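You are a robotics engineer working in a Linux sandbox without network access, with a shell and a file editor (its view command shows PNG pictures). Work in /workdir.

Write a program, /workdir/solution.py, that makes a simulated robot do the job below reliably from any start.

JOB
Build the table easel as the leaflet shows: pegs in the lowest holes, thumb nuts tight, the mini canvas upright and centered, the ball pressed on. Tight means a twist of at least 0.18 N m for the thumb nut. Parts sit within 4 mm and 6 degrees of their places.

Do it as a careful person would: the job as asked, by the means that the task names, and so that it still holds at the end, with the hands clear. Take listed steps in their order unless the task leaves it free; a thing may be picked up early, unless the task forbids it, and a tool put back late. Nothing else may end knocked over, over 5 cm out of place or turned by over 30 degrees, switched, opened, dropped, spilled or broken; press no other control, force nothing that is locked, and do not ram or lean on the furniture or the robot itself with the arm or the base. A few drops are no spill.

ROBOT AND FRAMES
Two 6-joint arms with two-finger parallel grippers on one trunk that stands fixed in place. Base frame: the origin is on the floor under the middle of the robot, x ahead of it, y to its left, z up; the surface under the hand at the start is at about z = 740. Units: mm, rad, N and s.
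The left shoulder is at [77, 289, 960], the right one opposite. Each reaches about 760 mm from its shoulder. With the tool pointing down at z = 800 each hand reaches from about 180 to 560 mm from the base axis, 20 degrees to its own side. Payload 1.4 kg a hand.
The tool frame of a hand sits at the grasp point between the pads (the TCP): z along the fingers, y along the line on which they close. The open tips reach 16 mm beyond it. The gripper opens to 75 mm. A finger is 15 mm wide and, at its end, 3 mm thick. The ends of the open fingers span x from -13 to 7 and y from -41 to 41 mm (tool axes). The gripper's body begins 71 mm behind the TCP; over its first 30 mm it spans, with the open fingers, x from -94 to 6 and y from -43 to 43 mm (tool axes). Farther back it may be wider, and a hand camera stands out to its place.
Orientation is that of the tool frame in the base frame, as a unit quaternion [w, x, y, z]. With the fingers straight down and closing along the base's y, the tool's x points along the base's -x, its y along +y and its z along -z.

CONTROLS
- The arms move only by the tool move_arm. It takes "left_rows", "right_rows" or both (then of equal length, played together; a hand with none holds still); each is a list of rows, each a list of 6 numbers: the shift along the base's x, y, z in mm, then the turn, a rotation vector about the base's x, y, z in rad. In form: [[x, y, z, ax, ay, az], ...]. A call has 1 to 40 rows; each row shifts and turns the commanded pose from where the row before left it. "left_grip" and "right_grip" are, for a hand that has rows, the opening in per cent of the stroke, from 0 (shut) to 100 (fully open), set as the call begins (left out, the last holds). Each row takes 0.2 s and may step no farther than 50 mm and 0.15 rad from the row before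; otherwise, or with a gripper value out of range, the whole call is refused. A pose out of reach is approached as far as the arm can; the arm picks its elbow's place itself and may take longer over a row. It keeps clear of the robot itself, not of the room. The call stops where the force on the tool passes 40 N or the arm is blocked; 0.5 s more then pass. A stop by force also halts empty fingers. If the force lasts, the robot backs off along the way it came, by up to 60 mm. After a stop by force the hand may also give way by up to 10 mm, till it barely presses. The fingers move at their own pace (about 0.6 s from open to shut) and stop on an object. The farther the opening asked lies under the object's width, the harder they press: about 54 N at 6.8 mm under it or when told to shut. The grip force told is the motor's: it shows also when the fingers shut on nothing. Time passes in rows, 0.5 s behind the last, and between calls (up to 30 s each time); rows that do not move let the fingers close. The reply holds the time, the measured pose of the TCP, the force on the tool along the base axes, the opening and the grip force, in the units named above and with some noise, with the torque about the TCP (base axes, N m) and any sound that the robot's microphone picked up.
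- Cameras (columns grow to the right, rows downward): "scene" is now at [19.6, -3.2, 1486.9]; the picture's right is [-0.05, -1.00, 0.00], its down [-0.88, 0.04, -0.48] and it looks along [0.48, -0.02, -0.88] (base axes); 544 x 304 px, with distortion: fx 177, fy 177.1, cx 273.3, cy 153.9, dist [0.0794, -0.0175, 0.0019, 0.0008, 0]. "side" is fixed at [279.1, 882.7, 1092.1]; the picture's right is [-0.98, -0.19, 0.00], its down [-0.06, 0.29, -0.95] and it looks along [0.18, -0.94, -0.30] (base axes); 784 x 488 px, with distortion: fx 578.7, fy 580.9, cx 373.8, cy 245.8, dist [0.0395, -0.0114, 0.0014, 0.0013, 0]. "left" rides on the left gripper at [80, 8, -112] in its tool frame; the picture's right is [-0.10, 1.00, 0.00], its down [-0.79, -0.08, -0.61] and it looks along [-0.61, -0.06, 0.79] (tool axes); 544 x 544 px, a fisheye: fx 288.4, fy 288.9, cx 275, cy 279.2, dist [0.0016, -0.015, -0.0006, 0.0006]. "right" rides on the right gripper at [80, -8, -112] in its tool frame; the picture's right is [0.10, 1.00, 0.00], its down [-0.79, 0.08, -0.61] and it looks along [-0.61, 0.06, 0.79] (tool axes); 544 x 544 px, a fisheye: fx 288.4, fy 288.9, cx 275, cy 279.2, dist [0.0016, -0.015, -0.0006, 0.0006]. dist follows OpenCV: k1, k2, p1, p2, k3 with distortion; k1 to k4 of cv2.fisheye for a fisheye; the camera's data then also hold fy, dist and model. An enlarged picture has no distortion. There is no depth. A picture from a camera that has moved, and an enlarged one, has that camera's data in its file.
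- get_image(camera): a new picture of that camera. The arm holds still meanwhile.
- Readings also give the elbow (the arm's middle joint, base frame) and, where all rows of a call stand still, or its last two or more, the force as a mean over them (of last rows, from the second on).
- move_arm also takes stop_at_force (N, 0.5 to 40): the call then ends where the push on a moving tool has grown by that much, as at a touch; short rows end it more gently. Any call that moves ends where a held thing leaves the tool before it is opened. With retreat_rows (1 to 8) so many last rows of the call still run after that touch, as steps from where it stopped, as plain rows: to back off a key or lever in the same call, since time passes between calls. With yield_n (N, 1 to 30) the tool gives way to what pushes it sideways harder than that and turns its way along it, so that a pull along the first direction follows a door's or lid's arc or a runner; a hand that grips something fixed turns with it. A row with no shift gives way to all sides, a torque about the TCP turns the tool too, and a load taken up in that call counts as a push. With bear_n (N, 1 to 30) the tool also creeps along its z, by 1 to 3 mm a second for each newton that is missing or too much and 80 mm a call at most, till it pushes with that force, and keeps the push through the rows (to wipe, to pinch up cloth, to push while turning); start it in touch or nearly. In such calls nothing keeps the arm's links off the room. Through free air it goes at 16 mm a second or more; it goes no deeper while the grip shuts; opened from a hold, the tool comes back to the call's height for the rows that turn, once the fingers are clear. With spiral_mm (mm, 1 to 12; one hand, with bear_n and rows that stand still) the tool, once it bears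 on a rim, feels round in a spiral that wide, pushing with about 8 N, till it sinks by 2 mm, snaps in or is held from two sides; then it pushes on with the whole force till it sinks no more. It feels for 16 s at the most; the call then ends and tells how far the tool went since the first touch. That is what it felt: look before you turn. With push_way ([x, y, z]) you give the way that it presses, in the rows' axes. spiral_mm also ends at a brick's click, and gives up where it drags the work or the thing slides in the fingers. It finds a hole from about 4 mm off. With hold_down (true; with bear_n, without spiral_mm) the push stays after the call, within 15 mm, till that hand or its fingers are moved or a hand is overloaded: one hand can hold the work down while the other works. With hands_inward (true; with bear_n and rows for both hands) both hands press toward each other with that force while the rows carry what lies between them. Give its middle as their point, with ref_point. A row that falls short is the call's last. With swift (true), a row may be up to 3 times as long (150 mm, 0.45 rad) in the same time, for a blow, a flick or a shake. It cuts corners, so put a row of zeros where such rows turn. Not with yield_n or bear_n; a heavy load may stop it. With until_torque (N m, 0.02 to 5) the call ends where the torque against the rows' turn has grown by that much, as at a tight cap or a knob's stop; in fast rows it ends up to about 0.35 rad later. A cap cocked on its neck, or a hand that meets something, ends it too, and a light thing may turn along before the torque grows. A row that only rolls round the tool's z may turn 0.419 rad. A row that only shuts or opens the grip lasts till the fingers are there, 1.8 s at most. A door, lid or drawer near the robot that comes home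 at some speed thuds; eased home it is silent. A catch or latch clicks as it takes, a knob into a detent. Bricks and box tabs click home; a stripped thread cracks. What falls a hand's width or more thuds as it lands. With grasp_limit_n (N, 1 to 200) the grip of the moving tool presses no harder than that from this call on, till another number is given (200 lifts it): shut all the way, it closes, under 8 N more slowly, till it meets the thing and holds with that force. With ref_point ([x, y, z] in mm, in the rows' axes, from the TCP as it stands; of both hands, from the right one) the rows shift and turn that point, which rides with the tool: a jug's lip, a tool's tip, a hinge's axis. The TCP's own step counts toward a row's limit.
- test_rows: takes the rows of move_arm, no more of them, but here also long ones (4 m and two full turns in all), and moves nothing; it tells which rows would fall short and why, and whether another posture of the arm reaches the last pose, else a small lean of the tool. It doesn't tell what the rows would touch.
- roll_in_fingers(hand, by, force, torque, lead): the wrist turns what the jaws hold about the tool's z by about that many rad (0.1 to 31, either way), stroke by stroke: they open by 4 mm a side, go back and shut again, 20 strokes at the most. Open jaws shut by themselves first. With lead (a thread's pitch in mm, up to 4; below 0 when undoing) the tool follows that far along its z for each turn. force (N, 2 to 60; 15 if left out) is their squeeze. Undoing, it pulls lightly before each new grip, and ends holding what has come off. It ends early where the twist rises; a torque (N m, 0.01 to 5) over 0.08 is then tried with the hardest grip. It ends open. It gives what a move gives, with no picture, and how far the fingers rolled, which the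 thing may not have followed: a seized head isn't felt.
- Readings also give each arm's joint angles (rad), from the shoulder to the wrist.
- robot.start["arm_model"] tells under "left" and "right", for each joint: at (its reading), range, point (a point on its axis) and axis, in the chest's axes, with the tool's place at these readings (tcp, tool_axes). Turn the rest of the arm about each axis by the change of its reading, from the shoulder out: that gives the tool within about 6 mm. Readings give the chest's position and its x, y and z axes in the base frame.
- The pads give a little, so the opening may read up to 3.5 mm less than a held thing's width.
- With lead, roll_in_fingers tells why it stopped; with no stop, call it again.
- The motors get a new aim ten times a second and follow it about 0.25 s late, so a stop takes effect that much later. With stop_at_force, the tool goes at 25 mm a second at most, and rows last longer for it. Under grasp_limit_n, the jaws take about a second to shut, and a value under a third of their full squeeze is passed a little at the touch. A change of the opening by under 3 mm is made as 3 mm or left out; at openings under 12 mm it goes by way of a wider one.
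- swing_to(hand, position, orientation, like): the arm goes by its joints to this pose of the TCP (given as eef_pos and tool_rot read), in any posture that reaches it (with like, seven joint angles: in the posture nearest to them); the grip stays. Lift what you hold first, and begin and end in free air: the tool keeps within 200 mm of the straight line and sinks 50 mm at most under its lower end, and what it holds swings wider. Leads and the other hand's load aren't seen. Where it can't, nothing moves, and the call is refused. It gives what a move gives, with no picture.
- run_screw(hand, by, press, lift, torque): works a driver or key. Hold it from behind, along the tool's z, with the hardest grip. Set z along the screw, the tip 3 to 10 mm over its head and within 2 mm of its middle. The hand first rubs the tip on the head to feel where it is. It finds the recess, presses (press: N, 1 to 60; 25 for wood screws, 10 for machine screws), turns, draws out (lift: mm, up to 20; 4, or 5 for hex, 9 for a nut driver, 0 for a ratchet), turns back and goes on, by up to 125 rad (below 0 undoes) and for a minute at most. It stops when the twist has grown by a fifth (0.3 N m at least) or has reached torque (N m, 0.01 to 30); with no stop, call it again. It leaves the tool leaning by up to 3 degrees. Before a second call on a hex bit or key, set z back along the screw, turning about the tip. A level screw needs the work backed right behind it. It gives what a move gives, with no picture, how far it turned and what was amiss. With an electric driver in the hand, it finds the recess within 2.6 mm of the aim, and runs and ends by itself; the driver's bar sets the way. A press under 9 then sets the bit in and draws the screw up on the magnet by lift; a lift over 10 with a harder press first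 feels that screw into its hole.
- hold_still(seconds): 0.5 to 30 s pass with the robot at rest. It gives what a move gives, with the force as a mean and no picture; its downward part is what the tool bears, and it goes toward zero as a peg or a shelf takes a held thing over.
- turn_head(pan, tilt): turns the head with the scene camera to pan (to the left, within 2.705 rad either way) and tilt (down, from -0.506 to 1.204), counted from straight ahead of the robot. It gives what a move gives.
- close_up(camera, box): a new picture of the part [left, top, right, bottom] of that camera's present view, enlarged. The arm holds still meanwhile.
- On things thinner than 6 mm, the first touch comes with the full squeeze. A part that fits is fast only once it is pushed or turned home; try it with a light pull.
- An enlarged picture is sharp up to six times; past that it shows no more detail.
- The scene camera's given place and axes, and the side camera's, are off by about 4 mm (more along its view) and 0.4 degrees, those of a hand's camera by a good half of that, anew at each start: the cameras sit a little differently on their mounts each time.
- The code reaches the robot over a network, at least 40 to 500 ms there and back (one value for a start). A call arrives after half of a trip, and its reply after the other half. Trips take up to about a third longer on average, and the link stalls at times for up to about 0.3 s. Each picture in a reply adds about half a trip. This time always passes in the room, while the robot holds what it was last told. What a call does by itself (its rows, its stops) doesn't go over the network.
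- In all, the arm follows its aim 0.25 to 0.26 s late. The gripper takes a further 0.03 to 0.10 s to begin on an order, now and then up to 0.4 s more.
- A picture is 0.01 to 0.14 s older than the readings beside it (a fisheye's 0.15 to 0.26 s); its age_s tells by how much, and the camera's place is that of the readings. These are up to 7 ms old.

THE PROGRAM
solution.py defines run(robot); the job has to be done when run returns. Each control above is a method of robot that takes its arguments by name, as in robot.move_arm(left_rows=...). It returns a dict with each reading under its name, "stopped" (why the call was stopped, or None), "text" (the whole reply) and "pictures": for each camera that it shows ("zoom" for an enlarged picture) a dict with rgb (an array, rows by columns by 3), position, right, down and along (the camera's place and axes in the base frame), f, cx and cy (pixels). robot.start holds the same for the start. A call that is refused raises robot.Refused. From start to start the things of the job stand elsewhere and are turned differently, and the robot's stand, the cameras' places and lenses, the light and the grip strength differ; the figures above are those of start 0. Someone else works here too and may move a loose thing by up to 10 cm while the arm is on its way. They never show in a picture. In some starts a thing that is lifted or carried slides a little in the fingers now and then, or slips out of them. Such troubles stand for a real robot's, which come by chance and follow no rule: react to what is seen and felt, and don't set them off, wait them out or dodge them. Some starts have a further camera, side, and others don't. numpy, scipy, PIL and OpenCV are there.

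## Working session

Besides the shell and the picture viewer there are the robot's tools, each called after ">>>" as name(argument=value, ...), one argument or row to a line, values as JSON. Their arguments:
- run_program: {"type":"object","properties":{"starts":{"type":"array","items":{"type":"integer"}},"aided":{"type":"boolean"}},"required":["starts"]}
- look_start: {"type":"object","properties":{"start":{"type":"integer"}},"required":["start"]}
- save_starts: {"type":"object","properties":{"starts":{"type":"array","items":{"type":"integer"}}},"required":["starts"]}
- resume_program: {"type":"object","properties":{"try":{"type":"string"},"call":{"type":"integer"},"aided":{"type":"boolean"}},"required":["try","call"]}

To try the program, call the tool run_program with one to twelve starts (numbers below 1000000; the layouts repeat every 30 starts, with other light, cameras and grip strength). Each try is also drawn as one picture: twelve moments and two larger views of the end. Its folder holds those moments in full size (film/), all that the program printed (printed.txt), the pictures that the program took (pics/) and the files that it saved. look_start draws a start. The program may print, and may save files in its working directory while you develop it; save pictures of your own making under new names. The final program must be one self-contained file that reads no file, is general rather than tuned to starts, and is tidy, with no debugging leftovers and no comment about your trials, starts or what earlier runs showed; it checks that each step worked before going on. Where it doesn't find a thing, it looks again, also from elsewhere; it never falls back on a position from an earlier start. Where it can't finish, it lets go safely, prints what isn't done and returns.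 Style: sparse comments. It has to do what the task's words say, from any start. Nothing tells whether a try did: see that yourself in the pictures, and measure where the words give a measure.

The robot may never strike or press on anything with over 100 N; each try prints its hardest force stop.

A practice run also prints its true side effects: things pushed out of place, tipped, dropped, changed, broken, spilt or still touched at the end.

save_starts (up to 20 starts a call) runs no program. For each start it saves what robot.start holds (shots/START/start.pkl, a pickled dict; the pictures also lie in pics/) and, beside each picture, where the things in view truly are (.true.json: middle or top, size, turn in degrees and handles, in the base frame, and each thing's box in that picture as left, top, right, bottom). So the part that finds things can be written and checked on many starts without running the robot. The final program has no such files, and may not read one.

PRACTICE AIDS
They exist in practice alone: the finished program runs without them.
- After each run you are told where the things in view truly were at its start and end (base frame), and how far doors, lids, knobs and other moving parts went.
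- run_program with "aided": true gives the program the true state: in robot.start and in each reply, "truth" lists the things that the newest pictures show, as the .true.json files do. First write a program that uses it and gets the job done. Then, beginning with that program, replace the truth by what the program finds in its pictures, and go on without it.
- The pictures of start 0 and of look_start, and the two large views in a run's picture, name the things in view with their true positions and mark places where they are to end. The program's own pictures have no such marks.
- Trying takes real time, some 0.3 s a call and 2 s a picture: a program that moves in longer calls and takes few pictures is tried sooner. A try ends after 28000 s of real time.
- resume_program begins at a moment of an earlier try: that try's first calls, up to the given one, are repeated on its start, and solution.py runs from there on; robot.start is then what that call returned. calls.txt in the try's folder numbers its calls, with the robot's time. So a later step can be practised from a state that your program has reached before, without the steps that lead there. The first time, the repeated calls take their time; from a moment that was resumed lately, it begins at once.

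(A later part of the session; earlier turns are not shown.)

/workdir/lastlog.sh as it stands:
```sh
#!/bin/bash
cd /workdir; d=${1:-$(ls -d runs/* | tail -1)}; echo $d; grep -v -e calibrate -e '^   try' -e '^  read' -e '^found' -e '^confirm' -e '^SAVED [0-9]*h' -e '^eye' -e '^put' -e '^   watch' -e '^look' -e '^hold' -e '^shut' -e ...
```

```bash
cd /workdir; sed -i "s/-e calibrate/-e calibrate -e '^   try' -e '^  read' -e '^found' -e '^confirm' -e '^SAVED [0-9]*h' -e '^eye' -e '^put'/" lastlog.sh; for d in $(ls -d runs/* | tail -2); do ./lastlog.sh $d | cut -c1-120; done
```

```text
runs/018_start3
head [-3.21 -4.07 -1.62 -0.27  0.23 -0.01] [np.float64(0.91), np.float64(0.91), np.float64(0.97), np.float64(0.99), np.f
SAVED p call 46
SITE [342.  50. 740.] 180.0 19.24397615902441
BASE ('left', np.float64(0.1308996938995747))
SAVED 0 call 80
DIRECT upright left 0.5 [[0.0, -1.0, 0.0, 0.0], [-0.0, 0.0, 1.0, -10.0], [-1.0, -0.0, -0.0, 72.0]]
line up [0.]
w1 sight [ 0.48  0.36 41.29  0.35 -0.14  0.13] at 24.0 [-1.43  0.35  1.21]
w2 sight [-0.89 -0.13 25.99  0.21 -0.1  -0.05] at 24.0 [-0.3  0.5  1.2]
w3 sight [ 0.01  0.11 18.79  0.32 -0.1  -0.19] at 24.0 [-0.4 -0.2  1.3]
w4 sight [-0.52  0.38 -0.09  0.35  0.28 -0.49] at 8 [-1.1   0.22  1.23]
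HOME True
w5after [-0.41  0.1  -0.25 -0.69 -0.09 -0.25]
SAVED 1 call 110
DIRECT upright left 0.62 [[0.0, -1.0, 0.0, 0.0], [-0.0, 0.0, 1.0, -10.0], [-1.0, -0.0, -0.0, 72.0]]
line up [0.02]
w6 sight [-1.45 -0.11 41.19  0.19  0.32  0.4 ] at 24.0 [0.44 1.05 1.13]
w7 sight [ 1.02  0.69 25.76 -0.13 -0.35  0.  ] at 24.0 [-1.  -0.8  0.4]
w8 sight [-0.33  0.32 25.91 -0.1  -0.4  -0.01] at 24.0 [ 0.  -1.6 -0.6]
w9 sight [ 0.3   0.12 20.13  0.1  -0.43 -0.02] at 24.0 [0.4 0.4 2. ]
w10 sight [ 0.19  0.87  0.71  0.64  0.08 -0.09] at 8 [-1.04  1.26  5.  ]
HOME True
w11after [ 0.28  0.49  0.61 -0.66 -0.29  0.11]
SAVED 2 call 143
DIRECT peg right 1.75 [[0.0, 1.0, 0.0, -0.0], [0.0, -0.0, 1.0, -10.96], [1.0, 0.0, -0.0, 3.0]]
line up [2.37]
w12 sight [  1.36 -40.79  -0.31  -0.23   0.07   0.4 ] at 24.8 [-0.33 -1.2   0.3 ]
w13 sight [  3.1  -28.3   -3.03  -0.44   0.07   0.24] at 24.8 [ 2.1  4.8 -2. ]
w14 sight [  0.81 -28.11  -0.45  -0.27   0.29  -0.27] at 24.8 [-0.4 -2.2 -0.1]
w15 sight [  1.01 -23.79  -2.2   -0.75   0.1    0.21] at 24.8 [-0.3  0.6 -0.9]
w16 sight [  0.25 -28.36  -0.09  -0.88   0.14  -0.23] at 24.8 [-1.  -1.9  0.3]
w17 sight [  1.74 -23.87  -2.35  -0.27   0.02   0.35] at 24.8 [ 0.7  5.1 -0.5]
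w18 sight [ -0.03 -28.78   0.66  -0.13   0.06  -0.07] at 24.8 [-1.5 -3.   0.3]
w19 sight [  1.24 -23.86  -2.87  -0.71   0.34   0.14] at 24.8 [-0.3  4.5 -0.3]
w20 sight [  0.75 -27.18   0.52  -0.1    0.14  -0.33] at 24.8 [-1.5 -3.2  0.8]
w21 sight [  2.07 -23.75  -2.27  -0.86   0.34  -0.01] at 24.8 [ 1.6  6.5 -0.5]
w22 sight [  0.45 -28.2    0.18  -0.19   0.05  -0.36] at 24.8 [-1.3 -2.2  0.2]
w23 sight [  0.97 -23.85  -2.13  -0.19   0.23  -0.7 ] at 24.8 [0.2 3.7 0.6]
w24 sight [  0.57 -26.42  -1.42   0.14   0.19  -0.38] at 24.8 [ 1.8  1.9 -1.1]
w25 sight [  1.9  -27.72  -1.26   0.07   0.21   0.2 ] at 24.8 [-0.1 -0.2 -1.4]
w26 sight [  2.12 -28.8   -0.31  -0.04  -0.04   0.42] at 24.8 [ 0.7 -1.4 -1. ]
w27 sight [  2.56 -23.88  -1.56  -0.43   0.09   0.38] at 24.8 [1.6 3.4 0.2]
w28 sight [  0.93 -29.54   2.32  -0.16  -0.1   -0.28] at 24.8 [0.9 2.7 0.5]
w29 sight [  1.1  -28.57   1.57  -0.05  -0.07  -0.32] at 24.8 [0.7 0.  0.7]
w30 sight [  1.79 -23.89  -1.85  -0.84   0.06  -0.06] at 24.8 [ 1.   3.9 -0.6]
w31 sight [ -0.29 -28.44  -0.66  -0.68   0.24   0.03] at 24.8 [-1.2 -3.2  0.5]
w32 sight [  0.86 -23.87  -3.7   -0.7   -0.2    0.17] at 24.8 [ 0.5  3.3 -0.7]
w33 sight [ -0.45 -27.01  -1.71  -0.44  -0.12  -0.4 ] at 24.8 [-2.3 -4.6  1. ]
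w34 sight [  1.1  -23.85  -3.95  -0.55  -0.04   0.17] at 24.8 [-0.1  0.9 -1.2]
w35 sight [  1.44 -28.36  -0.51   0.03   0.06  -0.17] at 24.8 [ 2.   3.  -0.3]
w36 sight [  3.32 -23.88  -3.96  -0.73   0.24   0.42] at 24.8 [ 1.2  4.3 -1.4]
TROUBLE the peg doesn't go in
DIRECT peg right 1.75 [[0.0, 1.0, 0.0, -0.0], [0.0, -0.0, 1.0, -10.96], [1.0, 0.0, -0.0, 3.0]]
line up [3.13]
w37 sight [  3.46 -43.62   2.21   0.98   0.74  -0.76] at 24.8 [-0.18 -0.31  0.88]
w38 sight [  1.29 -27.    -2.55  -0.68   0.18   0.25] at 24.8 [ 0.8  1.8 -1.6]
w39 sight [  0.22 -29.51   0.35  -0.6    0.37   0.11] at 24.8 [-1.2 -2.4  0.3]
w40 sight [  1.32 -24.26  -2.38  -1.44  -0.12   0.47] at 24.8 [ 0.9  3.5 -1.2]
w41 sight [  0.05 -27.6   -0.69  -0.87  -0.04   0.24] at 24.8 [-1.6 -5.7  0.6]
w42 sight [  1.61 -24.25  -1.86  -0.43  -0.02  -0.14] at 24.8 [1.2 3.6 0.2]
w43 sight [ -0.15 -28.32  -0.24  -0.61  -0.02   0.38] at 24.8 [-1.6 -3.1  1.8]
w44 sight [  1.78 -24.28  -1.15  -0.17   0.08  -0.39] at 24.8 [-1.6 -1.5  0.8]
w45 sight [  0.4  -28.13  -0.36  -0.31   0.28  -0.41] at 24.8 [-1.7 -2.   0.2]
w46 sight [  0.87 -24.31  -2.8   -0.81   0.3   -0.28] at 24.8 [0.1 4.5 0. ]
w47 sight [  0.27 -26.56  -1.26  -0.47   0.24  -0.15] at 24.8 [-0.3 -2.4 -0.6]
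w48 sight [  1.28 -28.75  -0.99  -0.39   0.3    0.1 ] at 24.8 [-1.9 -4.8  1. ]
w49 sight [  1.77 -28.88  -0.93   0.15  -0.11   0.17] at 24.8 [-0.1 -1.7 -0.3]
w50 sight [  2.27 -24.25  -2.6   -0.33  -0.06   0.3 ] at 24.8 [-0.4  3.2 -1.6]
w51 sight [ -0.14 -27.76   0.01  -0.16   0.05   0.13] at 24.8 [-1.4 -1.7 -0.6]
w52 sight [ -0.5  -20.76   0.    -0.18   0.64  -0.14] at 24.8 [ 0.7  3.3 -0.2]
w53 sight [ 0.69 -0.25  0.71  1.82  0.14 -1.14] at 8 [ 0.17  2.98 -1.27]
HOME True
w54after [ 0.18 -0.68  0.45  2.52  0.14 -0.26]
SAVED 3 call 332
DIRECT peg left 1001.36 [[0.0, -1.0, 0.0, -0.0], [0.26, 0.0, 0.97, -11.96], [-0.97, 0.0, 0.26, -0.21]]
STAGED ('right', np.float64(4.66), array([ 517.21, -221.67,  747.04]))
DIRECT peg right 1.55 [[-0.0, 1.0, 0.0, -0.0], [-0.13, -0.0, 0.99, -11.6], [0.99, -0.0, 0.13, 1.47]]
line up [1.12]
w55 sight [  1.45 -42.41   1.26   1.83  -0.59  -1.41] at 24.8 [0.5  0.63 0.67]
w56 sight [  3.15 -28.66  -2.73  -0.87  -0.06   0.37] at 24.8 [ 2.5  6.5 -0.8]
w57 sight [  0.45 -29.35   0.43  -1.23  -0.04   0.77] at 24.8 [-1.7 -2.3 -0.2]
w58 sight [ -0.2  -21.95  -1.48  -0.9   -0.71   0.71] at 24.8 [ 0.1  2.3 -0.1]
w59 sight [ 0.11 -0.42 -1.39 -0.06  0.03 -0.33] at 8 [ 1.58  4.3  -0.11]
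HOME True
w60after [ 0.34 -1.19 -0.47  0.54  0.43 -0.49]
SAVED 4 call 383
DIRECT ledge left 2.05 [[0.87, 0.0, -0.5, 4.0], [0.0, -1.0, 0.0, 0.0], [-0.5, -0.0, -0.87, 18.93]]
line up [2.7]
w61 sight [  0.5    1.68 143.44   0.55  -0.38   0.19] at 99.4 [-1.51  1.87 -1.76]
w62 sight [  1.28   0.04 101.1    0.65  -0.61  -0.26] at 99.4 [ 0.6 -0.8 -1.4]
w63 sight [ -0.32   0.41 102.65   0.13  -0.43  -0.03] at 99.4 [-2.4  3.1 -2.1]
w64 sight [ 0.76 -0.22 93.76  0.03 -0.72  0.06] at 99.4 [-0.3 -1.6  0.4]
w65 sight [-0.51  0.15 -1.68 -0.5   0.28  0.59] at 8 [-0.51  0.76  2.31]
HOME True
w66after [-0.31  0.08 -1.23  3.77 -0.08 -0.26]
SAVED 5 call 418
DIRECT rail right 0.82 [[0.99, 0.0, -0.13, 1.4], [0.0, -1.0, 0.0, 0.0], [-0.13, -0.0, -0.99, 18.65]]
line up [0.]
w67 sight [-0.05  1.73 47.58  0.58 -0.07 -0.05] at 27.599999999999994 [0.2  0.23 0.34]
w68 sight [-0.95  0.25 32.11  0.43 -0.22  0.01] at 27.599999999999994 [3.1 3.1 1.3]
w69 sight [ 0.    0.85 30.75  0.48 -0.17  0.27] at 27.599999999999994 [ 1.7  2.4 -0.2]
w70 sight [ 0.04 -0.25 31.11  0.33 -0.26 -0.1 ] at 27.599999999999994 [4.5 4.4 2.5]
w71 sight [-0.56 -0.91 24.08  0.08 -0.04 -0.02] at 27.599999999999994 [1.  1.8 0.4]
w72 sight [ 0.13  1.04  0.5  -0.36 -0.39 -0.32] at 8 [1.67 1.14 2.96]
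HOME True
w73after [ 0.78  1.01  0.73 -0.18 -0.22 -0.01]
SAVED 6 call 454
runs/018_start8
head [-1.97  1.82  0.33  0.12  0.13 -0.06] [np.float64(0.91), np.float64(0.95), np.float64(0.98), np.float64(0.99), np.f
SAVED p call 48
SITE [324.5   0.  740. ] 150.0 23.797901042342986
BASE ('left', np.float64(0.0))
SAVED 0 call 81
DIRECT upright left 0.82 [[-0.0, 1.0, 0.0, 0.0], [0.13, 0.0, 0.99, -10.65], [0.99, 0.0, -0.13, 73.4]]
line up [0.]
w1 sight [ 1.29  0.41 40.49 -0.58  0.36 -0.23] at 24.0 [-2.06  0.15  0.78]
w2 sight [ 1.32  1.69 29.19 -0.03  0.2   0.08] at 24.0 [-0.3 -0.2  0.7]
w3 sight [ 0.43  0.38 28.09  0.07  0.13  0.14] at 24.0 [-1.5 -0.7  0.9]
w4 sight [ 0.25 -0.01 21.34  0.06 -0.41  0.25] at 24.0 [-2.8 -0.2  1. ]
w5 sight [-0.05  3.29  1.1   2.41 -0.21  0.44] at 8 [-5.28  0.02  2.14]
HOME True
w6after [-0.05  3.32  1.06  2.44 -0.05  0.07]
SAVED 1 call 113
DIRECT upright left 0.82 [[-0.0, 1.0, 0.0, 0.0], [0.13, 0.0, 0.99, -10.65], [0.99, 0.0, -0.13, 73.4]]
line up [0.]
w7 sight [-0.3   1.28 41.98 -0.82  0.14  0.13] at 24.0 [-0.75  0.3   0.74]
w8 sight [ 1.1   0.04 27.72  0.03 -0.04 -0.23] at 24.0 [-2.2 -1.   0.4]
w9 sight [ 1.54  0.04 26.94 -0.12 -0.21  0.12] at 24.0 [ 1.9  0.3 -2.3]
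w10 sight [ 0.83 -0.31 28.11 -0.2  -0.21  0.2 ] at 24.0 [ 0.8  1.4 -1.4]
w11 sight [ 0.54  1.18 23.13  0.08 -0.32  0.05] at 24.0 [-1.9  0.2  2.3]
w12 sight [ 0.84  1.58 29.02 -0.32 -0.21  0.21] at 24.0 [ 2.1  0.8 -2.2]
w13 sight [-0.64 -0.05 29.78 -0.28 -0.05  0.45] at 24.0 [-0.2  0.3 -0.1]
w14 sight [ 0.06  0.67 22.15  0.33 -0.32  0.09] at 24.0 [-2.   0.3  2. ]
w15 sight [ 0.48  0.16 28.39 -0.2  -0.16  0.09] at 24.0 [ 2.1  0.4 -1.6]
w16 sight [-0.23  0.84 22.41  0.07 -0.15 -0.02] at 24.0 [-1.2  0.6  1.6]
w17 sight [ 0.26  1.34 27.63 -0.38 -0.15  0.21] at 24.0 [ 2.9  0.8 -3.4]
w18 sight [-0.34  0.33 28.94 -0.24  0.21 -0.  ] at 24.0 [-1.4 -0.4  0.6]
w19 sight [-0.32  0.65 22.14  0.06 -0.04  0.14] at 24.0 [-2.1  0.9  1.7]
w20 sight [ 0.21  1.15 27.05 -0.19 -0.1   0.16] at 24.0 [-0.6  0.2 -1.7]
w21 sight [-0.66  1.01 22.84  0.11 -0.09  0.21] at 24.0 [-0.1  0.6  2.1]
w22 sight [-0.27  0.91 28.3  -0.16  0.    0.19] at 24.0 [ 0.3  0.4 -1.7]
w23 sight [-0.57  0.9  23.    0.04  0.09  0.15] at 24.0 [-2.2 -0.3  1. ]
w24 sight [-0.02  0.62 28.31 -0.22 -0.03  0.44] at 24.0 [ 1.1 -0.2 -1.1]
w25 sight [-0.69  2.33 24.38  0.17 -0.41  0.39] at 24.0 [-1.9 -0.1  0.9]
w26 sight [-0.59  2.33 31.   -0.03 -0.25  0.07] at 24.0 [-1.4 -0.1  1.1]
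w27 sight [-1.71  0.44 29.5  -0.01 -0.21  0.17] at 24.0 [-3.4 -1.3  0.9]
w28 sight [ 0.29  0.48 22.33 -0.04 -0.43  0.34] at 24.0 [-2.1 -1.   0.7]
w29 sight [-0.28 -0.33 27.87 -0.33 -0.3   0.64] at 24.0 [ 0.1  0.2 -2. ]
w30 sight [-0.59  0.95 22.68  0.18 -0.29 -0.07] at 24.0 [-1.9 -0.2  1.7]
w31 sight [ 0.14  0.5  28.26 -0.07 -0.3  -0.09] at 24.0 [ 0.7  0.7 -0.6]
w32 sight [-0.01  0.19 22.5  -0.04 -0.19  0.26] at 24.0 [-2.2 -2.2  0.2]
TROUBLE the upright doesn't go in
DIRECT upright left 0.82 [[-0.0, 1.0, 0.0, 0.0], [0.13, 0.0, 0.99, -10.65], [0.99, 0.0, -0.13, 73.4]]
line up [0.]
w33 sight [-0.52  0.5  42.81  0.32  0.53 -0.27] at 24.0 [-1.93  0.02  1.1 ]
w34 sight [ 1.2   2.22 28.26 -0.02  0.24  0.15] at 24.0 [ 0.9 -0.3 -0.6]
w35 sight [ 0.55  0.31 29.02 -0.23 -0.37 -0.04] at 24.0 [-0.4  0.6  0.3]
w36 sight [ 0.29  0.63 21.87 -0.16 -0.53  0.45] at 24.0 [-0.9  0.   1.8]
w37 sight [ 0.34  0.47  0.4   0.13 -0.57  0.46] at 8 [0.19 0.04 1.4 ]
HOME True
w38after [ 0.21  0.47  0.41 -0.2  -0.13 -0.06]
SAVED 2 call 263
DIRECT peg right 1000.74 [[-0.0, -1.0, 0.0, -0.0], [-0.0, 0.0, 1.0, -10.96], [-1.0, 0.0, -0.0, 3.0]]
STAGED ('right', np.float64(2.08), array([ 389.17, -260.2 ,  747.04]))
DIRECT peg right 1.34 [[-0.0, 1.0, 0.0, -0.0], [-0.13, -0.0, 0.99, -11.6], [0.99, -0.0, 0.13, 1.47]]
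line up [0.03]
w39 sight [  0.93 -43.75  -0.67   1.72   0.46   0.11] at 24.8 [ 2.09  2.73 -0.16]
w40 sight [  1.26 -29.72  -1.     0.32   0.23  -0.01] at 24.8 [ 2.4  4.8 -0.1]
w41 sight [ -0.72 -28.89  -0.8   -0.06   0.15  -0.05] at 24.8 [ 3.   4.1 -0.2]
w42 sight [  0.12 -23.74  -0.16  -0.89   0.2    0.61] at 24.8 [ 2.1  2.6 -0.3]
w43 sight [ -0.25 -31.49   1.25  -0.29  -0.13   0.01] at 24.8 [-1.9 -2.4 -0.6]
w44 sight [ -0.6  -30.72   0.5    0.06  -0.12  -0.22] at 24.8 [-1.3 -0.3  1.6]
w45 sight [  0.18 -19.21  -0.56  -0.34  -0.01  -0.2 ] at 24.8 [ 2.3  3.1 -0.9]
w46 sight [-0.6  -2.61 -0.86 -0.03  0.02  0.08] at 8 [ 2.98  4.9  -0.74]
w47 sight [-0.71 -2.6  -1.55 -0.77  0.18  0.18] at 8 [ 3.01  5.48 -0.65]
w48 sight [-1.04 -2.6  -1.24 -1.58  0.55  1.08] at 8 [ 3.5   5.4  -0.72]
HOME False
w49after [-0.7  -3.19 -1.09 -0.9   0.99  0.2 ]
SAVED 3 call 316
DIRECT peg left 1000.74 [[0.0, 1.0, 0.0, -0.0], [0.0, -0.0, 1.0, -10.96], [1.0, 0.0, -0.0, 6.5]]
STAGED None
TROUBLE no grip gets the peg to its place
DIRECT peg left 1000.74 [[0.0, 1.0, 0.0, -0.0], [0.0, -0.0, 1.0, -10.96], [1.0, 0.0, -0.0, 6.5]]
STAGED None
TROUBLE no grip gets the peg to its place
DIRECT peg left 1000.74 [[0.0, 1.0, 0.0, -0.0], [0.0, -0.0, 1.0, -10.96], [1.0, 0.0, -0.0, 6.5]]
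STAGED None
TROUBLE no grip gets the peg to its place
DIRECT peg left 1000.74 [[0.0, 1.0, 0.0, -0.0], [0.0, -0.0, 1.0, -10.96], [1.0, 0.0, -0.0, 6.5]]
STAGED None
TROUBLE no grip gets the peg to its place
DIRECT peg left 1000.74 [[0.0, 1.0, 0.0, -0.0], [0.0, -0.0, 1.0, -10.96], [1.0, 0.0, -0.0, 6.5]]
STAGED None
TROUBLE no grip gets the peg to its place
DIRECT peg left 1000.74 [[0.0, 1.0, 0.0, -0.0], [0.0, -0.0, 1.0, -10.96], [1.0, 0.0, -0.0, 6.5]]
STAGED None
TROUBLE no grip gets the peg to its place
  File "solution.py", line 2047, in install
    arm = self.fetch(seat)
  File "solution.py", line 1881, in fetch
    raise Trouble(f"no grip gets the {seat.kind} to its place")
<run_path>.Trouble: no grip gets the peg to its place
```

```bash
cd /workdir && wc -l src/*.py dev_head.py x8.py && cat build.sh && cat dev_head.py && cat x8.py
```

```text
    91 src/a_geom.py
    59 src/b_kin.py
    71 src/c_cam.py
   111 src/d_shape.py
    75 src/e_parts.py
   236 src/f_fit.py
   178 src/g_arm.py
   137 src/h_plan.py
    96 src/i_grips.py
   162 src/i_plot.py
   120 src/j_bench.py
   156 src/j_survey.py
   193 src/k_handle.py
   206 src/l_mate.py
   119 src/m_site.py
    94 src/n_build.py
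    67 dev_head.py
     8 x8.py
  2179 total
#!/bin/bash
# build.sh extra.py...  -> solution.py (dev build)
cd /workdir; cat src/[a-y]_*.py dev_head.py "$@" > solution.py; python -m py_compile solution.py && wc -l solution.py

import pickle, time, traceback
LOG = open("log.txt", "w")
np.set_printoptions(precision=2, suppress=True, linewidth=200)
def log(*a):
    print(*a, file=LOG, flush=True)
NAMES={'easel base':'base','easel upright':'upright','ledge peg':'peg','canvas ledge':'ledge','cross rail':'rail','thumb nut':'nut','easel mast':'mast','mini canvas':'canvas','canvas clamp':'clamp','mast ball':'ball','canvas holder':'holder','peg holder':'block'}
def truth_pose(t):
    T=pose(t['centre'],rot(EZ*t['yaw']*DEG)@rot(EX*t['tilt']*DEG))
    if t['name']=='mini canvas': return T@turn(EX,-math.pi/2)@shift(0,0,-75)
    if t['name']=='ledge peg': T=T@turn(EX,math.pi)
    return T@shift(0,0,-t['size'][2]/2)
def aided(robot, cls=None):
    b = (cls or Planner)(Spy(robot))
    b.things = [new_thing(NAMES[t['name']], truth_pose(t), 1, 1) for t in robot.start['truth'] if t['name'] in NAMES]
    b.of_kind('base')[0].loosen()
    x = b.of_kind('block')[0].T[0, 3] + 340
    b.edge = x - 340 - 95
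    b.fixtures = [Node(np.eye(4), shape=Shape(WHITE).solid([(x + a, y, z) for y in (-400, 300) for a, z in ((0, 740), (150, 1010), (250, 740))]).done())]
    for a in b.arms: b.aim_camera(a)
    for a in b.arms: a.follow([PARKED])
    return b

class Spy:
    def __init__(self, robot, calls=0):
        self.__dict__.update(r=robot, calls=calls, start=robot.start, Refused=robot.Refused, last=None)
    def __getattr__(self, name):
        f = getattr(self.r, name)
        def call(**kw):
            self.calls += 1
            r = f(**kw); self.last = r
            extra = [l for l in r['text'].split('\n') if not l.startswith(('time', 'left_', 'right_', 'chest', 'head', 'left j', 'right j', 'picture', 'truth')) and l.strip()]
            if extra and name not in ('get_image', 'close_up'): log('   #', self.calls, name, *extra)
            return r
        return call
class _P(pickle.Pickler):
    def persistent_id(self, o):
        if isinstance(o, Spy): return ('robot',)
        if isinstance(o, type) and globals().get(o.__name__) is o and o.__module__ == __name__: return ('class', o.__name__)
        if isinstance(o, Shape):
            for k, s in SHAPES.items():
                if s is o: return ('shape', k)
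        if isinstance(o, Seat): return ('seat', SEATS.index(o))
def save(tag, b, **more):
    with open(f'state_{tag}.pkl', 'wb') as f: _P(f).dump((b, b.robot.calls, more))
    log('SAVED', tag, 'call', b.robot.calls)
def load(robot, path):
    spy = Spy(robot)
    class U(pickle.Unpickler):
        def persistent_load(self, p):
            return spy if p[0] == 'robot' else globals()[p[1]] if p[0] == 'class' else SHAPES[p[1]] if p[0] == 'shape' else SEATS[p[1]]
    b, spy.calls, more = U(open('/workdir/runs/' + path, 'rb')).load()
    return b, more
def truth(b, *kinds):
    return [(NAMES[t['name']], t['centre'], t['yaw'], t['tilt']) for t in b.robot.get_image(camera='scene')['truth'] if NAMES.get(t['name']) in kinds]
SHOWN = [0]
def show(fit, views):
    ims = []
    for view in views:
        im = view.rgb.copy()
        for t in fit.traces:
            if t.view is not view: continue
            for p, h in zip(t.uv + t.offsets()[:, None] * t.across, t.hit):
                cv2.circle(im, tuple(int(round(c * 16)) for c in p), 12, (0, 255, 0) if h > .3 else (255, 0, 255), -1, cv2.LINE_AA, 4)
        ims.append(cv2.resize(im, (544, 544)) if im.shape[:2] != (544, 544) else im)
    SHOWN[0] += 1
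    cv2.imwrite(f'w{SHOWN[0]:03d}.jpg', np.hstack(ims)[..., ::-1]); log('     shown', SHOWN[0])
def run(robot):
    b = Builder(Spy(robot))
    b.prepare()
    save('p', b)
    b.persist(b.make_site)
    save('0', b)
    for n in range(6):
        b.persist(b.install, SEATS[n]); save(f'{n + 1}', b)
```

```bash
cd /workdir && cat src/a_geom.py src/b_kin.py src/c_cam.py src/d_shape.py src/e_parts.py
```

```text
import math

import cv2
import numpy as np
from scipy import ndimage
from scipy.spatial import ConvexHull, cKDTree
from scipy.spatial.transform import Rotation

EX, EY, EZ = np.eye(3)
DEG = math.pi / 180
MM_DEG = np.array([1, 1, 1, DEG, DEG, DEG])
norm = np.linalg.norm


# ---------------------------------------------------------------- poses

def unit(v):
    v = np.asarray(v, float)
    return v / norm(v)


def rot(v):
    return cv2.Rodrigues(np.asarray(v, float).reshape(3, 1))[0]


def rotvec(R):
    return Rotation.from_matrix(R).as_rotvec()


def pose(p=(0, 0, 0), R=None):
    T = np.eye(4)
    T[:3, 3] = p
    if R is not None:
        T[:3, :3] = R
    return T


def shift(x=0.0, y=0.0, z=0.0):
    return pose((x, y, z))


def turn(axis, angle):
    return pose(R=rot(np.asarray(axis) * angle))


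def inv(T):
    return pose(-T[:3, :3].T @ T[:3, 3], T[:3, :3].T)


def apply(T, pts):
    origin = T[:3, 3] if T.ndim == 2 else T[..., None, :3, 3]
    return np.asarray(pts, float) @ np.swapaxes(T[..., :3, :3], -1, -2) + origin


def moved(T, d):
    T = np.array(T, float)
    T[..., :3, 3] += d
    return T


def frame(p, z, y):
    z = unit(z)
    x = unit(np.cross(y, z))
    return pose(p, np.column_stack([x, np.cross(z, x), z]))


def gap_between(A, B):
    """Shift and turn (base axes) that take pose A to pose B."""
    turned = B[..., :3, :3] @ np.swapaxes(A[..., :3, :3], -1, -2)
    return np.concatenate([B[..., :3, 3] - A[..., :3, 3], rotvec(turned)], -1)


def stepped(T, d):
    return pose(T[:3, 3] + d[:3], rot(d[3:]) @ T[:3, :3])


def line(A, B, n):
    d = gap_between(A, B)
    return np.array([stepped(A, d * i / n) for i in range(n + 1)])


def yaw_of(T):
    return math.atan2(T[1, 0], T[0, 0])


def wrap(a):
    return (a + math.pi) % (2 * math.pi) - math.pi


def from_reading(p, q):
    return pose(p, Rotation.from_quat([q[1], q[2], q[3], q[0]]).as_matrix())


# ---------------------------------------------------------------- arm kinematics

UPPER, FORE, FORE_BEND, WRIST, HAND, CRANK = 264.0, 252.24, 0.2402, 74.0, 166.4, 44.0
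Q_LOW = np.array([-2.583, -1.535, 0.035, -1.535, 0.035, -2.059])
Q_HIGH = np.array([3.019, 2.059, 3.054, 1.535, 3.106, 2.059])
SIDE = {"left": 1.0, "right": -1.0}


def chain(hand, q):
    """Joint points, joint axes and tool pose for six joint angles (or a stack of them)."""
    s = SIDE[hand]
    q = np.moveaxis(np.asarray(q, float), -1, 0)[..., None]
    out = np.cos(q[0]) * EX - s * np.sin(q[0]) * EY
    n = s * np.sin(q[0]) * EX + np.cos(q[0]) * EY

    def way(a):
        return np.sin(a) * out + np.cos(a) * EZ

    root = 0 * out + (60.0, 300.0 * s, 960.0)
    shoulder = root + 20 * out
    elbow = shoulder + UPPER * way(q[1])
    knuckle = elbow + FORE * way(q[1] + q[2] - FORE_BEND)
    pitch, tilt, roll = q[1] + q[2] + q[3], s * (q[4] - math.pi / 2), -s * q[5]
    d, a = way(pitch), way(pitch - math.pi / 2)
    wrist = knuckle + WRIST * d
    z, y0 = np.cos(tilt) * d + np.sin(tilt) * n, np.cos(tilt) * n - np.sin(tilt) * d
    x, y = np.sin(roll) * y0 - np.cos(roll) * a, np.cos(roll) * y0 + np.sin(roll) * a
    tool = np.zeros(out.shape[:-1] + (4, 4))
    tool[..., :3, :] = np.stack([x, y, z, wrist + HAND * z + CRANK * x], -1)
    tool[..., 3, 3] = 1
    points = np.stack([root, shoulder, elbow, knuckle, wrist, wrist], -2)
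    return points, np.stack([0 * out - s * EZ, n, n, n, s * a, -s * z], -2), tool


def joints_for(hand, T, offset=0.0):
    """Elbow-up joint angles for a tool pose (or a stack), and the room (rad) left to the nearest limit."""
    s = SIDE[hand]
    x, z = T[..., :3, 0], T[..., :3, 2]
    w = T[..., :3, 3] - HAND * z - CRANK * x - (60.0, 300.0 * s, 960.0)
    az = np.arctan2(w[..., 1], w[..., 0])

    def in_arm_plane(v):
        return (v[..., 0] * np.cos(az) + v[..., 1] * np.sin(az), v[..., 1] * np.cos(az) - v[..., 0] * np.sin(az),
                v[..., 2])

    (z_out, z_side, z_up), (x_out, x_side, x_up) = in_arm_plane(z), in_arm_plane(x)
    tilt, pitch = np.arcsin(np.clip(z_side, -1, 1)), np.arctan2(z_out, z_up) % (2 * math.pi)
    sin, cos = np.sin(pitch), np.cos(pitch)
    r, h = np.hypot(w[..., 0], w[..., 1]) - 20 - WRIST * sin, w[..., 2] - WRIST * cos
    span = np.hypot(r, h)
    bend = np.arccos(np.clip((span ** 2 - UPPER ** 2 - FORE ** 2) / (2 * UPPER * FORE), -1, 1))
    q2 = np.arctan2(r, h) - np.arctan2(FORE * np.sin(bend), UPPER + FORE * np.cos(bend))
    q3 = bend + FORE_BEND
    roll = np.arctan2(np.cos(tilt) * x_side - z_side * (sin * x_out + cos * x_up), cos * x_out - sin * x_up)
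    q = np.stack([-s * az, q2, q3, pitch - q2 - q3, math.pi / 2 + s * tilt, -s * roll], -1)
    room = np.minimum(q - offset - Q_LOW, Q_HIGH - q + offset).min(-1)
    return q, np.minimum(room, (UPPER + FORE - span) / 100)


# ---------------------------------------------------------------- cameras

class View:
    """One picture with its camera model; T is the camera's pose (right, down, along)."""

    def __init__(self, pic):
        self.rgb = np.asarray(pic["rgb"], np.uint8)
        self.smooth = self.rgb.astype(np.float32)
        self.h, self.w = self.rgb.shape[:2]
        u, _, vt = np.linalg.svd(np.column_stack([pic["right"], pic["down"], pic["along"]]))
        self.T = pose(pic["position"], u @ vt)
        self.f = np.array([pic["f"], pic.get("fy", pic["f"])], float)
        self.c = np.array([pic["cx"], pic["cy"]], float)
        self.dist = np.asarray(pic["dist"], float) if "dist" in pic else None
        self.fisheye = pic.get("model") == "fisheye"

    def _bend(self, t):
        k, t2 = self.dist, t * t
        return t * (1 + t2 * (k[0] + t2 * (k[1] + t2 * (k[2] + t2 * k[3]))))

    def _warp(self, n):
        k = self.dist
        x, y = n[..., 0], n[..., 1]
        r2 = np.minimum(x * x + y * y, 5.0)
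        g = 1 + r2 * (k[0] + r2 * (k[1] + r2 * k[4]))
        return np.stack([x * g + 2 * k[2] * x * y + k[3] * (r2 + 2 * x * x),
                         y * g + k[2] * (r2 + 2 * y * y) + 2 * k[3] * x * y], -1)

    def pixels(self, P):
        """Pixels of points given in the camera's own axes."""
        P = np.asarray(P, float)
        if self.fisheye:
            r = np.maximum(np.hypot(P[..., 0], P[..., 1]), 1e-9)
            n = P[..., :2] * (self._bend(np.minimum(np.arctan2(r, P[..., 2]), 1.8)) / r)[..., None]
        else:
            n = P[..., :2] / np.maximum(P[..., 2:], 1e-3)
            if self.dist is not None:
                n = self._warp(n)
        return n * self.f + self.c

    def project(self, P):
        return self.pixels(apply(inv(self.T), P))

    def rays(self, uv):
        """Unit rays in the camera's own axes."""
        n = (np.asarray(uv, float) - self.c) / self.f
        if self.fisheye:
            r = np.maximum(np.hypot(n[..., 0], n[..., 1]), 1e-9)
            t = r.copy()
            for _ in range(8):
                t += r - self._bend(t)
            return np.concatenate([n * (np.sin(t) / r)[..., None], np.cos(t)[..., None]], -1)
        m = n.copy()
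        if self.dist is not None:
            for _ in range(15):
                m += n - self._warp(m)
        d = np.concatenate([m, np.ones_like(m[..., :1])], -1)
        return d / norm(d, axis=-1, keepdims=True)

    def on_level(self, uv, z):
        d = self.rays(uv) @ self.T[:3, :3].T
        return self.T[:3, 3] + d * ((z - self.T[2, 3]) / np.minimum(d[..., 2:], -1e-3))

    def box_around(self, P, least=50):
        """A square part of the picture that holds points given in the camera's own axes."""
        uv = np.clip(self.pixels(P), 0, (self.w, self.h))
        half = min(max(least, (uv.max(0) - uv.min(0)).max() / 2), min(self.w, self.h) / 2)
        middle = np.clip((uv.max(0) + uv.min(0)) / 2, half, (self.w - half, self.h - half))
        return [int(v) for v in np.r_[middle - half, middle + half]]


# ---------------------------------------------------------------- shapes

GREY, WOOD, BROWN, RED, BRASS, BLUE, WHITE, STEEL, BLACK = range(9)
CHROMA = np.array([[0, 0], [.28, .12], [.23, .15], [.48, .5], [.4, .1], [-.42, -.12], [.02, .01], [0, 0], [0, 0]])
SHARP, ROUND, RIM, HIDDEN = range(4)


class Shape:
    """Convex solids with the edges that a camera can see on them."""

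    def __init__(self, tint):
        self.tint = tint
        self.verts, self.planes = np.zeros((0, 3)), np.zeros((0, 4))
        self.first, self.tints, self.hulls = [], [], []
        self.edges, self.sides, self.kinds = [], [], []

    def solid(self, pts, tint=None, T=np.eye(4), seen=True, smooth=0.7):
        pts = apply(T, pts)
        hull = ConvexHull(pts)
        eq, base = hull.equations, len(self.verts)
        for i, simplex in enumerate(hull.simplices):
            for k, j in enumerate(hull.neighbors[i]):
                cos = eq[i, :3] @ eq[j, :3]
                if j > i and cos < 0.99999 and seen:
                    self.edges.append(np.delete(simplex, k) + base)
                    self.sides.append([eq[i, :3], eq[j, :3]])
                    self.kinds.append(SHARP if cos < smooth else ROUND)
        self.first.append(len(self.planes))
        self.tints.append(self.tint if tint is None else tint)
        self.hulls.append(pts)
        self.planes = np.vstack([self.planes, np.unique(eq.round(5), axis=0)])
        self.verts = np.vstack([self.verts, pts])
        return self

    def box(self, xs, ys, zs, **kw):
        return self.solid([(x, y, z) for x in xs for y in ys for z in zs], **kw)

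    def bar(self, levels, **kw):
        """Rectangular sections (half width, half depth, z) joined along z."""
        return self.solid([(sx * a, sy * b, z) for a, b, z in levels for sx in (-1, 1) for sy in (-1, 1)], **kw)

    def lathe(self, levels, n=20, **kw):
        a = np.arange(n) * 2 * math.pi / n
        grow = 2 / (1 + math.cos(math.pi / n))
        return self.solid([(grow * r * math.cos(t), grow * r * math.sin(t), z) for r, z in levels for t in a], **kw)

    def rim(self, pts, T):
        """The mouth of a hole: a loop in the plane z = 0 of T, anticlockwise seen from +z."""
        base, n = len(self.verts), len(pts)
        pts = np.array([(x, y, 0.0) for x, y in pts])
        for i in range(n):
            inward = unit(np.cross(EZ, pts[(i + 1) % n] - pts[i]))
            self.edges.append(np.array([i, (i + 1) % n]) + base)
            self.sides.append([T[:3, 2], T[:3, :3] @ inward])
            self.kinds.append(RIM)
        self.verts = np.vstack([self.verts, apply(T, pts)])
        return self

    def slot(self, a, b, T):
        return self.rim([(-a, -b), (a, -b), (a, b), (-a, b)], T)

    def bore(self, r, T):
        return self.rim([(r * math.cos(t), r * math.sin(t)) for t in np.arange(16) * math.pi / 8], T)

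    def done(self):
        self.edges = np.array(self.edges, int).reshape(-1, 2)
        self.sides = np.array(self.sides, float).reshape(-1, 2, 3)
        self.kinds, self.tints = np.array(self.kinds, int), np.array(self.tints, int)
        self.low, self.high = self.verts.min(0), self.verts.max(0)
        self.centre = (self.low + self.high) / 2
        self.radius = norm(self.verts - self.centre, axis=1).max()
        return self

    def cast(self, origin, rays):
        """Distance, normal and tint where rays (own axes) first meet the shape."""
        n, d = self.planes[:, :3], self.planes[:, 3]
        den = rays @ n.T
        den[np.abs(den) < 1e-9] = 1e-9
        t = -(n @ origin + d) / den
        entry = np.where(den < 0, t, -np.inf)
        near = np.maximum.reduceat(entry, self.first, axis=1)
        far = np.minimum.reduceat(np.where(den > 0, t, np.inf), self.first, axis=1)
        near = np.where((near < far) & (near > 0), near, np.inf)
        which = near.argmin(1)
        dist = near[np.arange(len(rays)), which]
        face = np.abs(entry - np.where(np.isfinite(dist), dist, 0)[:, None]).argmin(1)
        return dist, n[face], self.tints[which]

    def distance(self, pts):
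        """A lower bound of the points' distance from the shape, negative inside."""
        d = pts @ self.planes[:, :3].T + self.planes[:, 3]
        return np.maximum.reduceat(d, self.first, axis=1).min(1)

    def cloud(self, step):
        """Points about `step` apart on the surface, corners first."""
        pts = [self.verts]
        for hull in self.hulls:
            for a, b, c in hull[ConvexHull(hull).simplices]:
                n = int(max(norm(a - b), norm(b - c), norm(c - a)) / step * 2) + 1
                u, v = (w[:, None] / n for w in np.triu_indices(n + 1))
                pts.append(a * u + b * (v - u) + c * (1 - v))
        pts = np.vstack(pts)
        pts = pts[self.distance(pts) > -0.1]
        tree, keep = cKDTree(pts), np.ones(len(pts), bool)
        for i in range(len(pts)):
            if keep[i]:
                keep[tree.query_ball_point(pts[i], 0.7 * step)] = False
                keep[i] = True
        return pts[keep]


# ---------------------------------------------------------------- the kit and the gripper

TABLE = 740.0
BEAM = shift(0, -22.67, 45) @ turn(EX, -10 * DEG)
SOCKET_X, SOCKET_DEPTH = 65.0, 24.0
LEDGE_HOLES, CLAMP_HOLE = 13.7, 13.0


def eased_box(xs, ys, zs, c=0.8):
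    corners = np.array([(x, y, z) for x in xs for y in ys for z in zs], float)
    return [p - np.sign(p - corners.mean(0)) * c * (1 - e) for p in corners for e in np.eye(3)]


def kit_shapes():
    base = Shape(WOOD).box((-105, 105), (-17, 17), (-30, 0), T=BEAM).slot(11.25, 6.25, BEAM)
    base.solid(eased_box((-83.3, 83.3), (57.7, 79.4), (5.5, 18.5)), smooth=0.5)
    ledge = Shape(WOOD).box((-110, 110), (-0.8, 28), (0, 20)).box((-110, 110), (-28, -0.8), (0, 12))
    ledge.box((-110, 110), (-28, -22), (12, 19.6)).slot(11.9, 6.85, shift(0, LEDGE_HOLES, 20))
    rail = Shape(WOOD).box((-85, 85), (-14.5, 14.5), (0, 16)).slot(11.85, 6.7, shift(0, 0, 16))
    clamp = Shape(WOOD).box((-25, 25), (-29, 29), (7, 27)).slot(11.7, 6.6, shift(0, CLAMP_HOLE, 27))
    upright = Shape(WOOD).bar([(6.5, 6.5, 0), (8, 8, 3.1), (8, 8, 145), (6.8, 6.8, 148.4)], smooth=0.8)
    upright.lathe([(2.8, 148.4), (2.8, 176)], n=12, tint=STEEL)
    holder = Shape(BLUE).box((-110, 110), (-10, 10), (0, 6), seen=False)
    for k in (-1, 1):
        base.solid(eased_box((k * 83.3, k * 105), (-87.4, 87.4), (3.8, 20.6)), smooth=0.5)
        base.slot(8.25, 8.25, BEAM @ shift(k * SOCKET_X))
        ledge.slot(8.8, 8.8, shift(k * SOCKET_X, LEDGE_HOLES, 20))
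        rail.slot(3.7, 3.7, shift(k * SOCKET_X, 0, 16))
        clamp.box((-25, 25), (k * 23.2, k * 29), (0, 7))
        holder.box((-110, 110), (k * 10, k * 35), (0, 30))
        for z in (42, 62, 82):
            upright.bore(3, shift(0, k * 8, z) @ turn(EX, -k * math.pi / 2))
    mast = Shape(BROWN).bar([(8.1, 3.5, 0), (11, 6, 7), (11, 6, 245.8), (9.4, 4.4, 247.5)], smooth=0.8)
    mast.lathe([(3.9, 247.5), (3.9, 256)], n=16)
    peg = Shape(RED).lathe([(7, 0), (7, 13.2)]).lathe([(2.75, 13.2), (2.75, 35), (1.7, 38)], n=16)
    nut = Shape(BRASS).lathe([(12.7, 4.2), (12.7, 13.3), (12, 14)], n=24, smooth=0.8)
    nut.lathe([(7.7, 0), (7.7, 4.2)]).bore(3.2, shift(0, 0, 14))
    ball = Shape(RED).lathe([(13 * math.cos(a), 10 + 13 * math.sin(a)) for a in np.linspace(-0.87, 1.5, 12)], n=24)
    canvas = Shape(WHITE).box((-100, 100), (-8.9, 9), (0, 150))
    canvas.box((-100, 100), (-9, -8.9), (0, 150), tint=BLUE, seen=False)
    block = Shape(BLUE).box((-40, 40), (-20, 20), (0, 30))
    shapes = dict(base=base, upright=upright, peg=peg, ledge=ledge, rail=rail, nut=nut, mast=mast, canvas=canvas,
                  clamp=clamp, ball=ball, holder=holder, block=block)
    return {name: s.done() for name, s in shapes.items()}


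def finger_shape(gap, sides=(-1, 1), end=3):
    sections = [(15.95, -6, 0.3, 3.3), (-8.9, -25.4, 0.4, 7.55), (-41.5, -57.6, 3.4, 21.3), (-57, -98, 3.4, 24)]
    s = Shape(BLACK)
    for k in sides:
        for i in range(end):
            s.solid([(x, k * (gap / 2 + y), z) for z, rear, inner, outer in sections[i:i + 2]
                     for x in (rear, 5.7) for y in (inner, outer)], smooth=-1, seen=i < 2)
    return s.done()


def hand_cloud():
    """Balls that cover the gripper: centres, their shift per mm of opening, and radii."""
    body = Shape(BLACK).box((-90, 2), (-40, 40), (-83, -62)).box((-87, -77), (-7, 7), (-105, -83))
    body.lathe([(25, -185), (25, -83)], T=shift(-44)).box((-20, 80), (-5, 5), (-123, -121))
    body.box((79, 95), (-14, 14), (-126, -108))
    pieces = [(body.done().cloud(14), 0, 7)]
    for k in (-1, 1):
        whole = finger_shape(0, [k]).cloud(12)
        pieces += [(finger_shape(0, [k], 1).cloud(6), k, 0), (whole[whole[:, 2] < -12], k, 1.5)]
    return (np.vstack([p for p, _, _ in pieces]), np.concatenate([np.full(len(p), k / 2) for p, k, _ in pieces]),
            np.concatenate([np.full(len(p), float(r)) for p, _, r in pieces]))


SHAPES = kit_shapes()
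CLOUDS = {name: s.cloud(max(7.0, s.radius / 9)) for name, s in SHAPES.items()}
HAND_BODY = Shape(BLACK).box((-98, 7), (-45, 45), (-90, -57)).lathe([(31, -230), (31, -90)], n=8, T=shift(-44)).done()
HAND_POINTS, HAND_SLIDE, HAND_RADII = hand_cloud()
```

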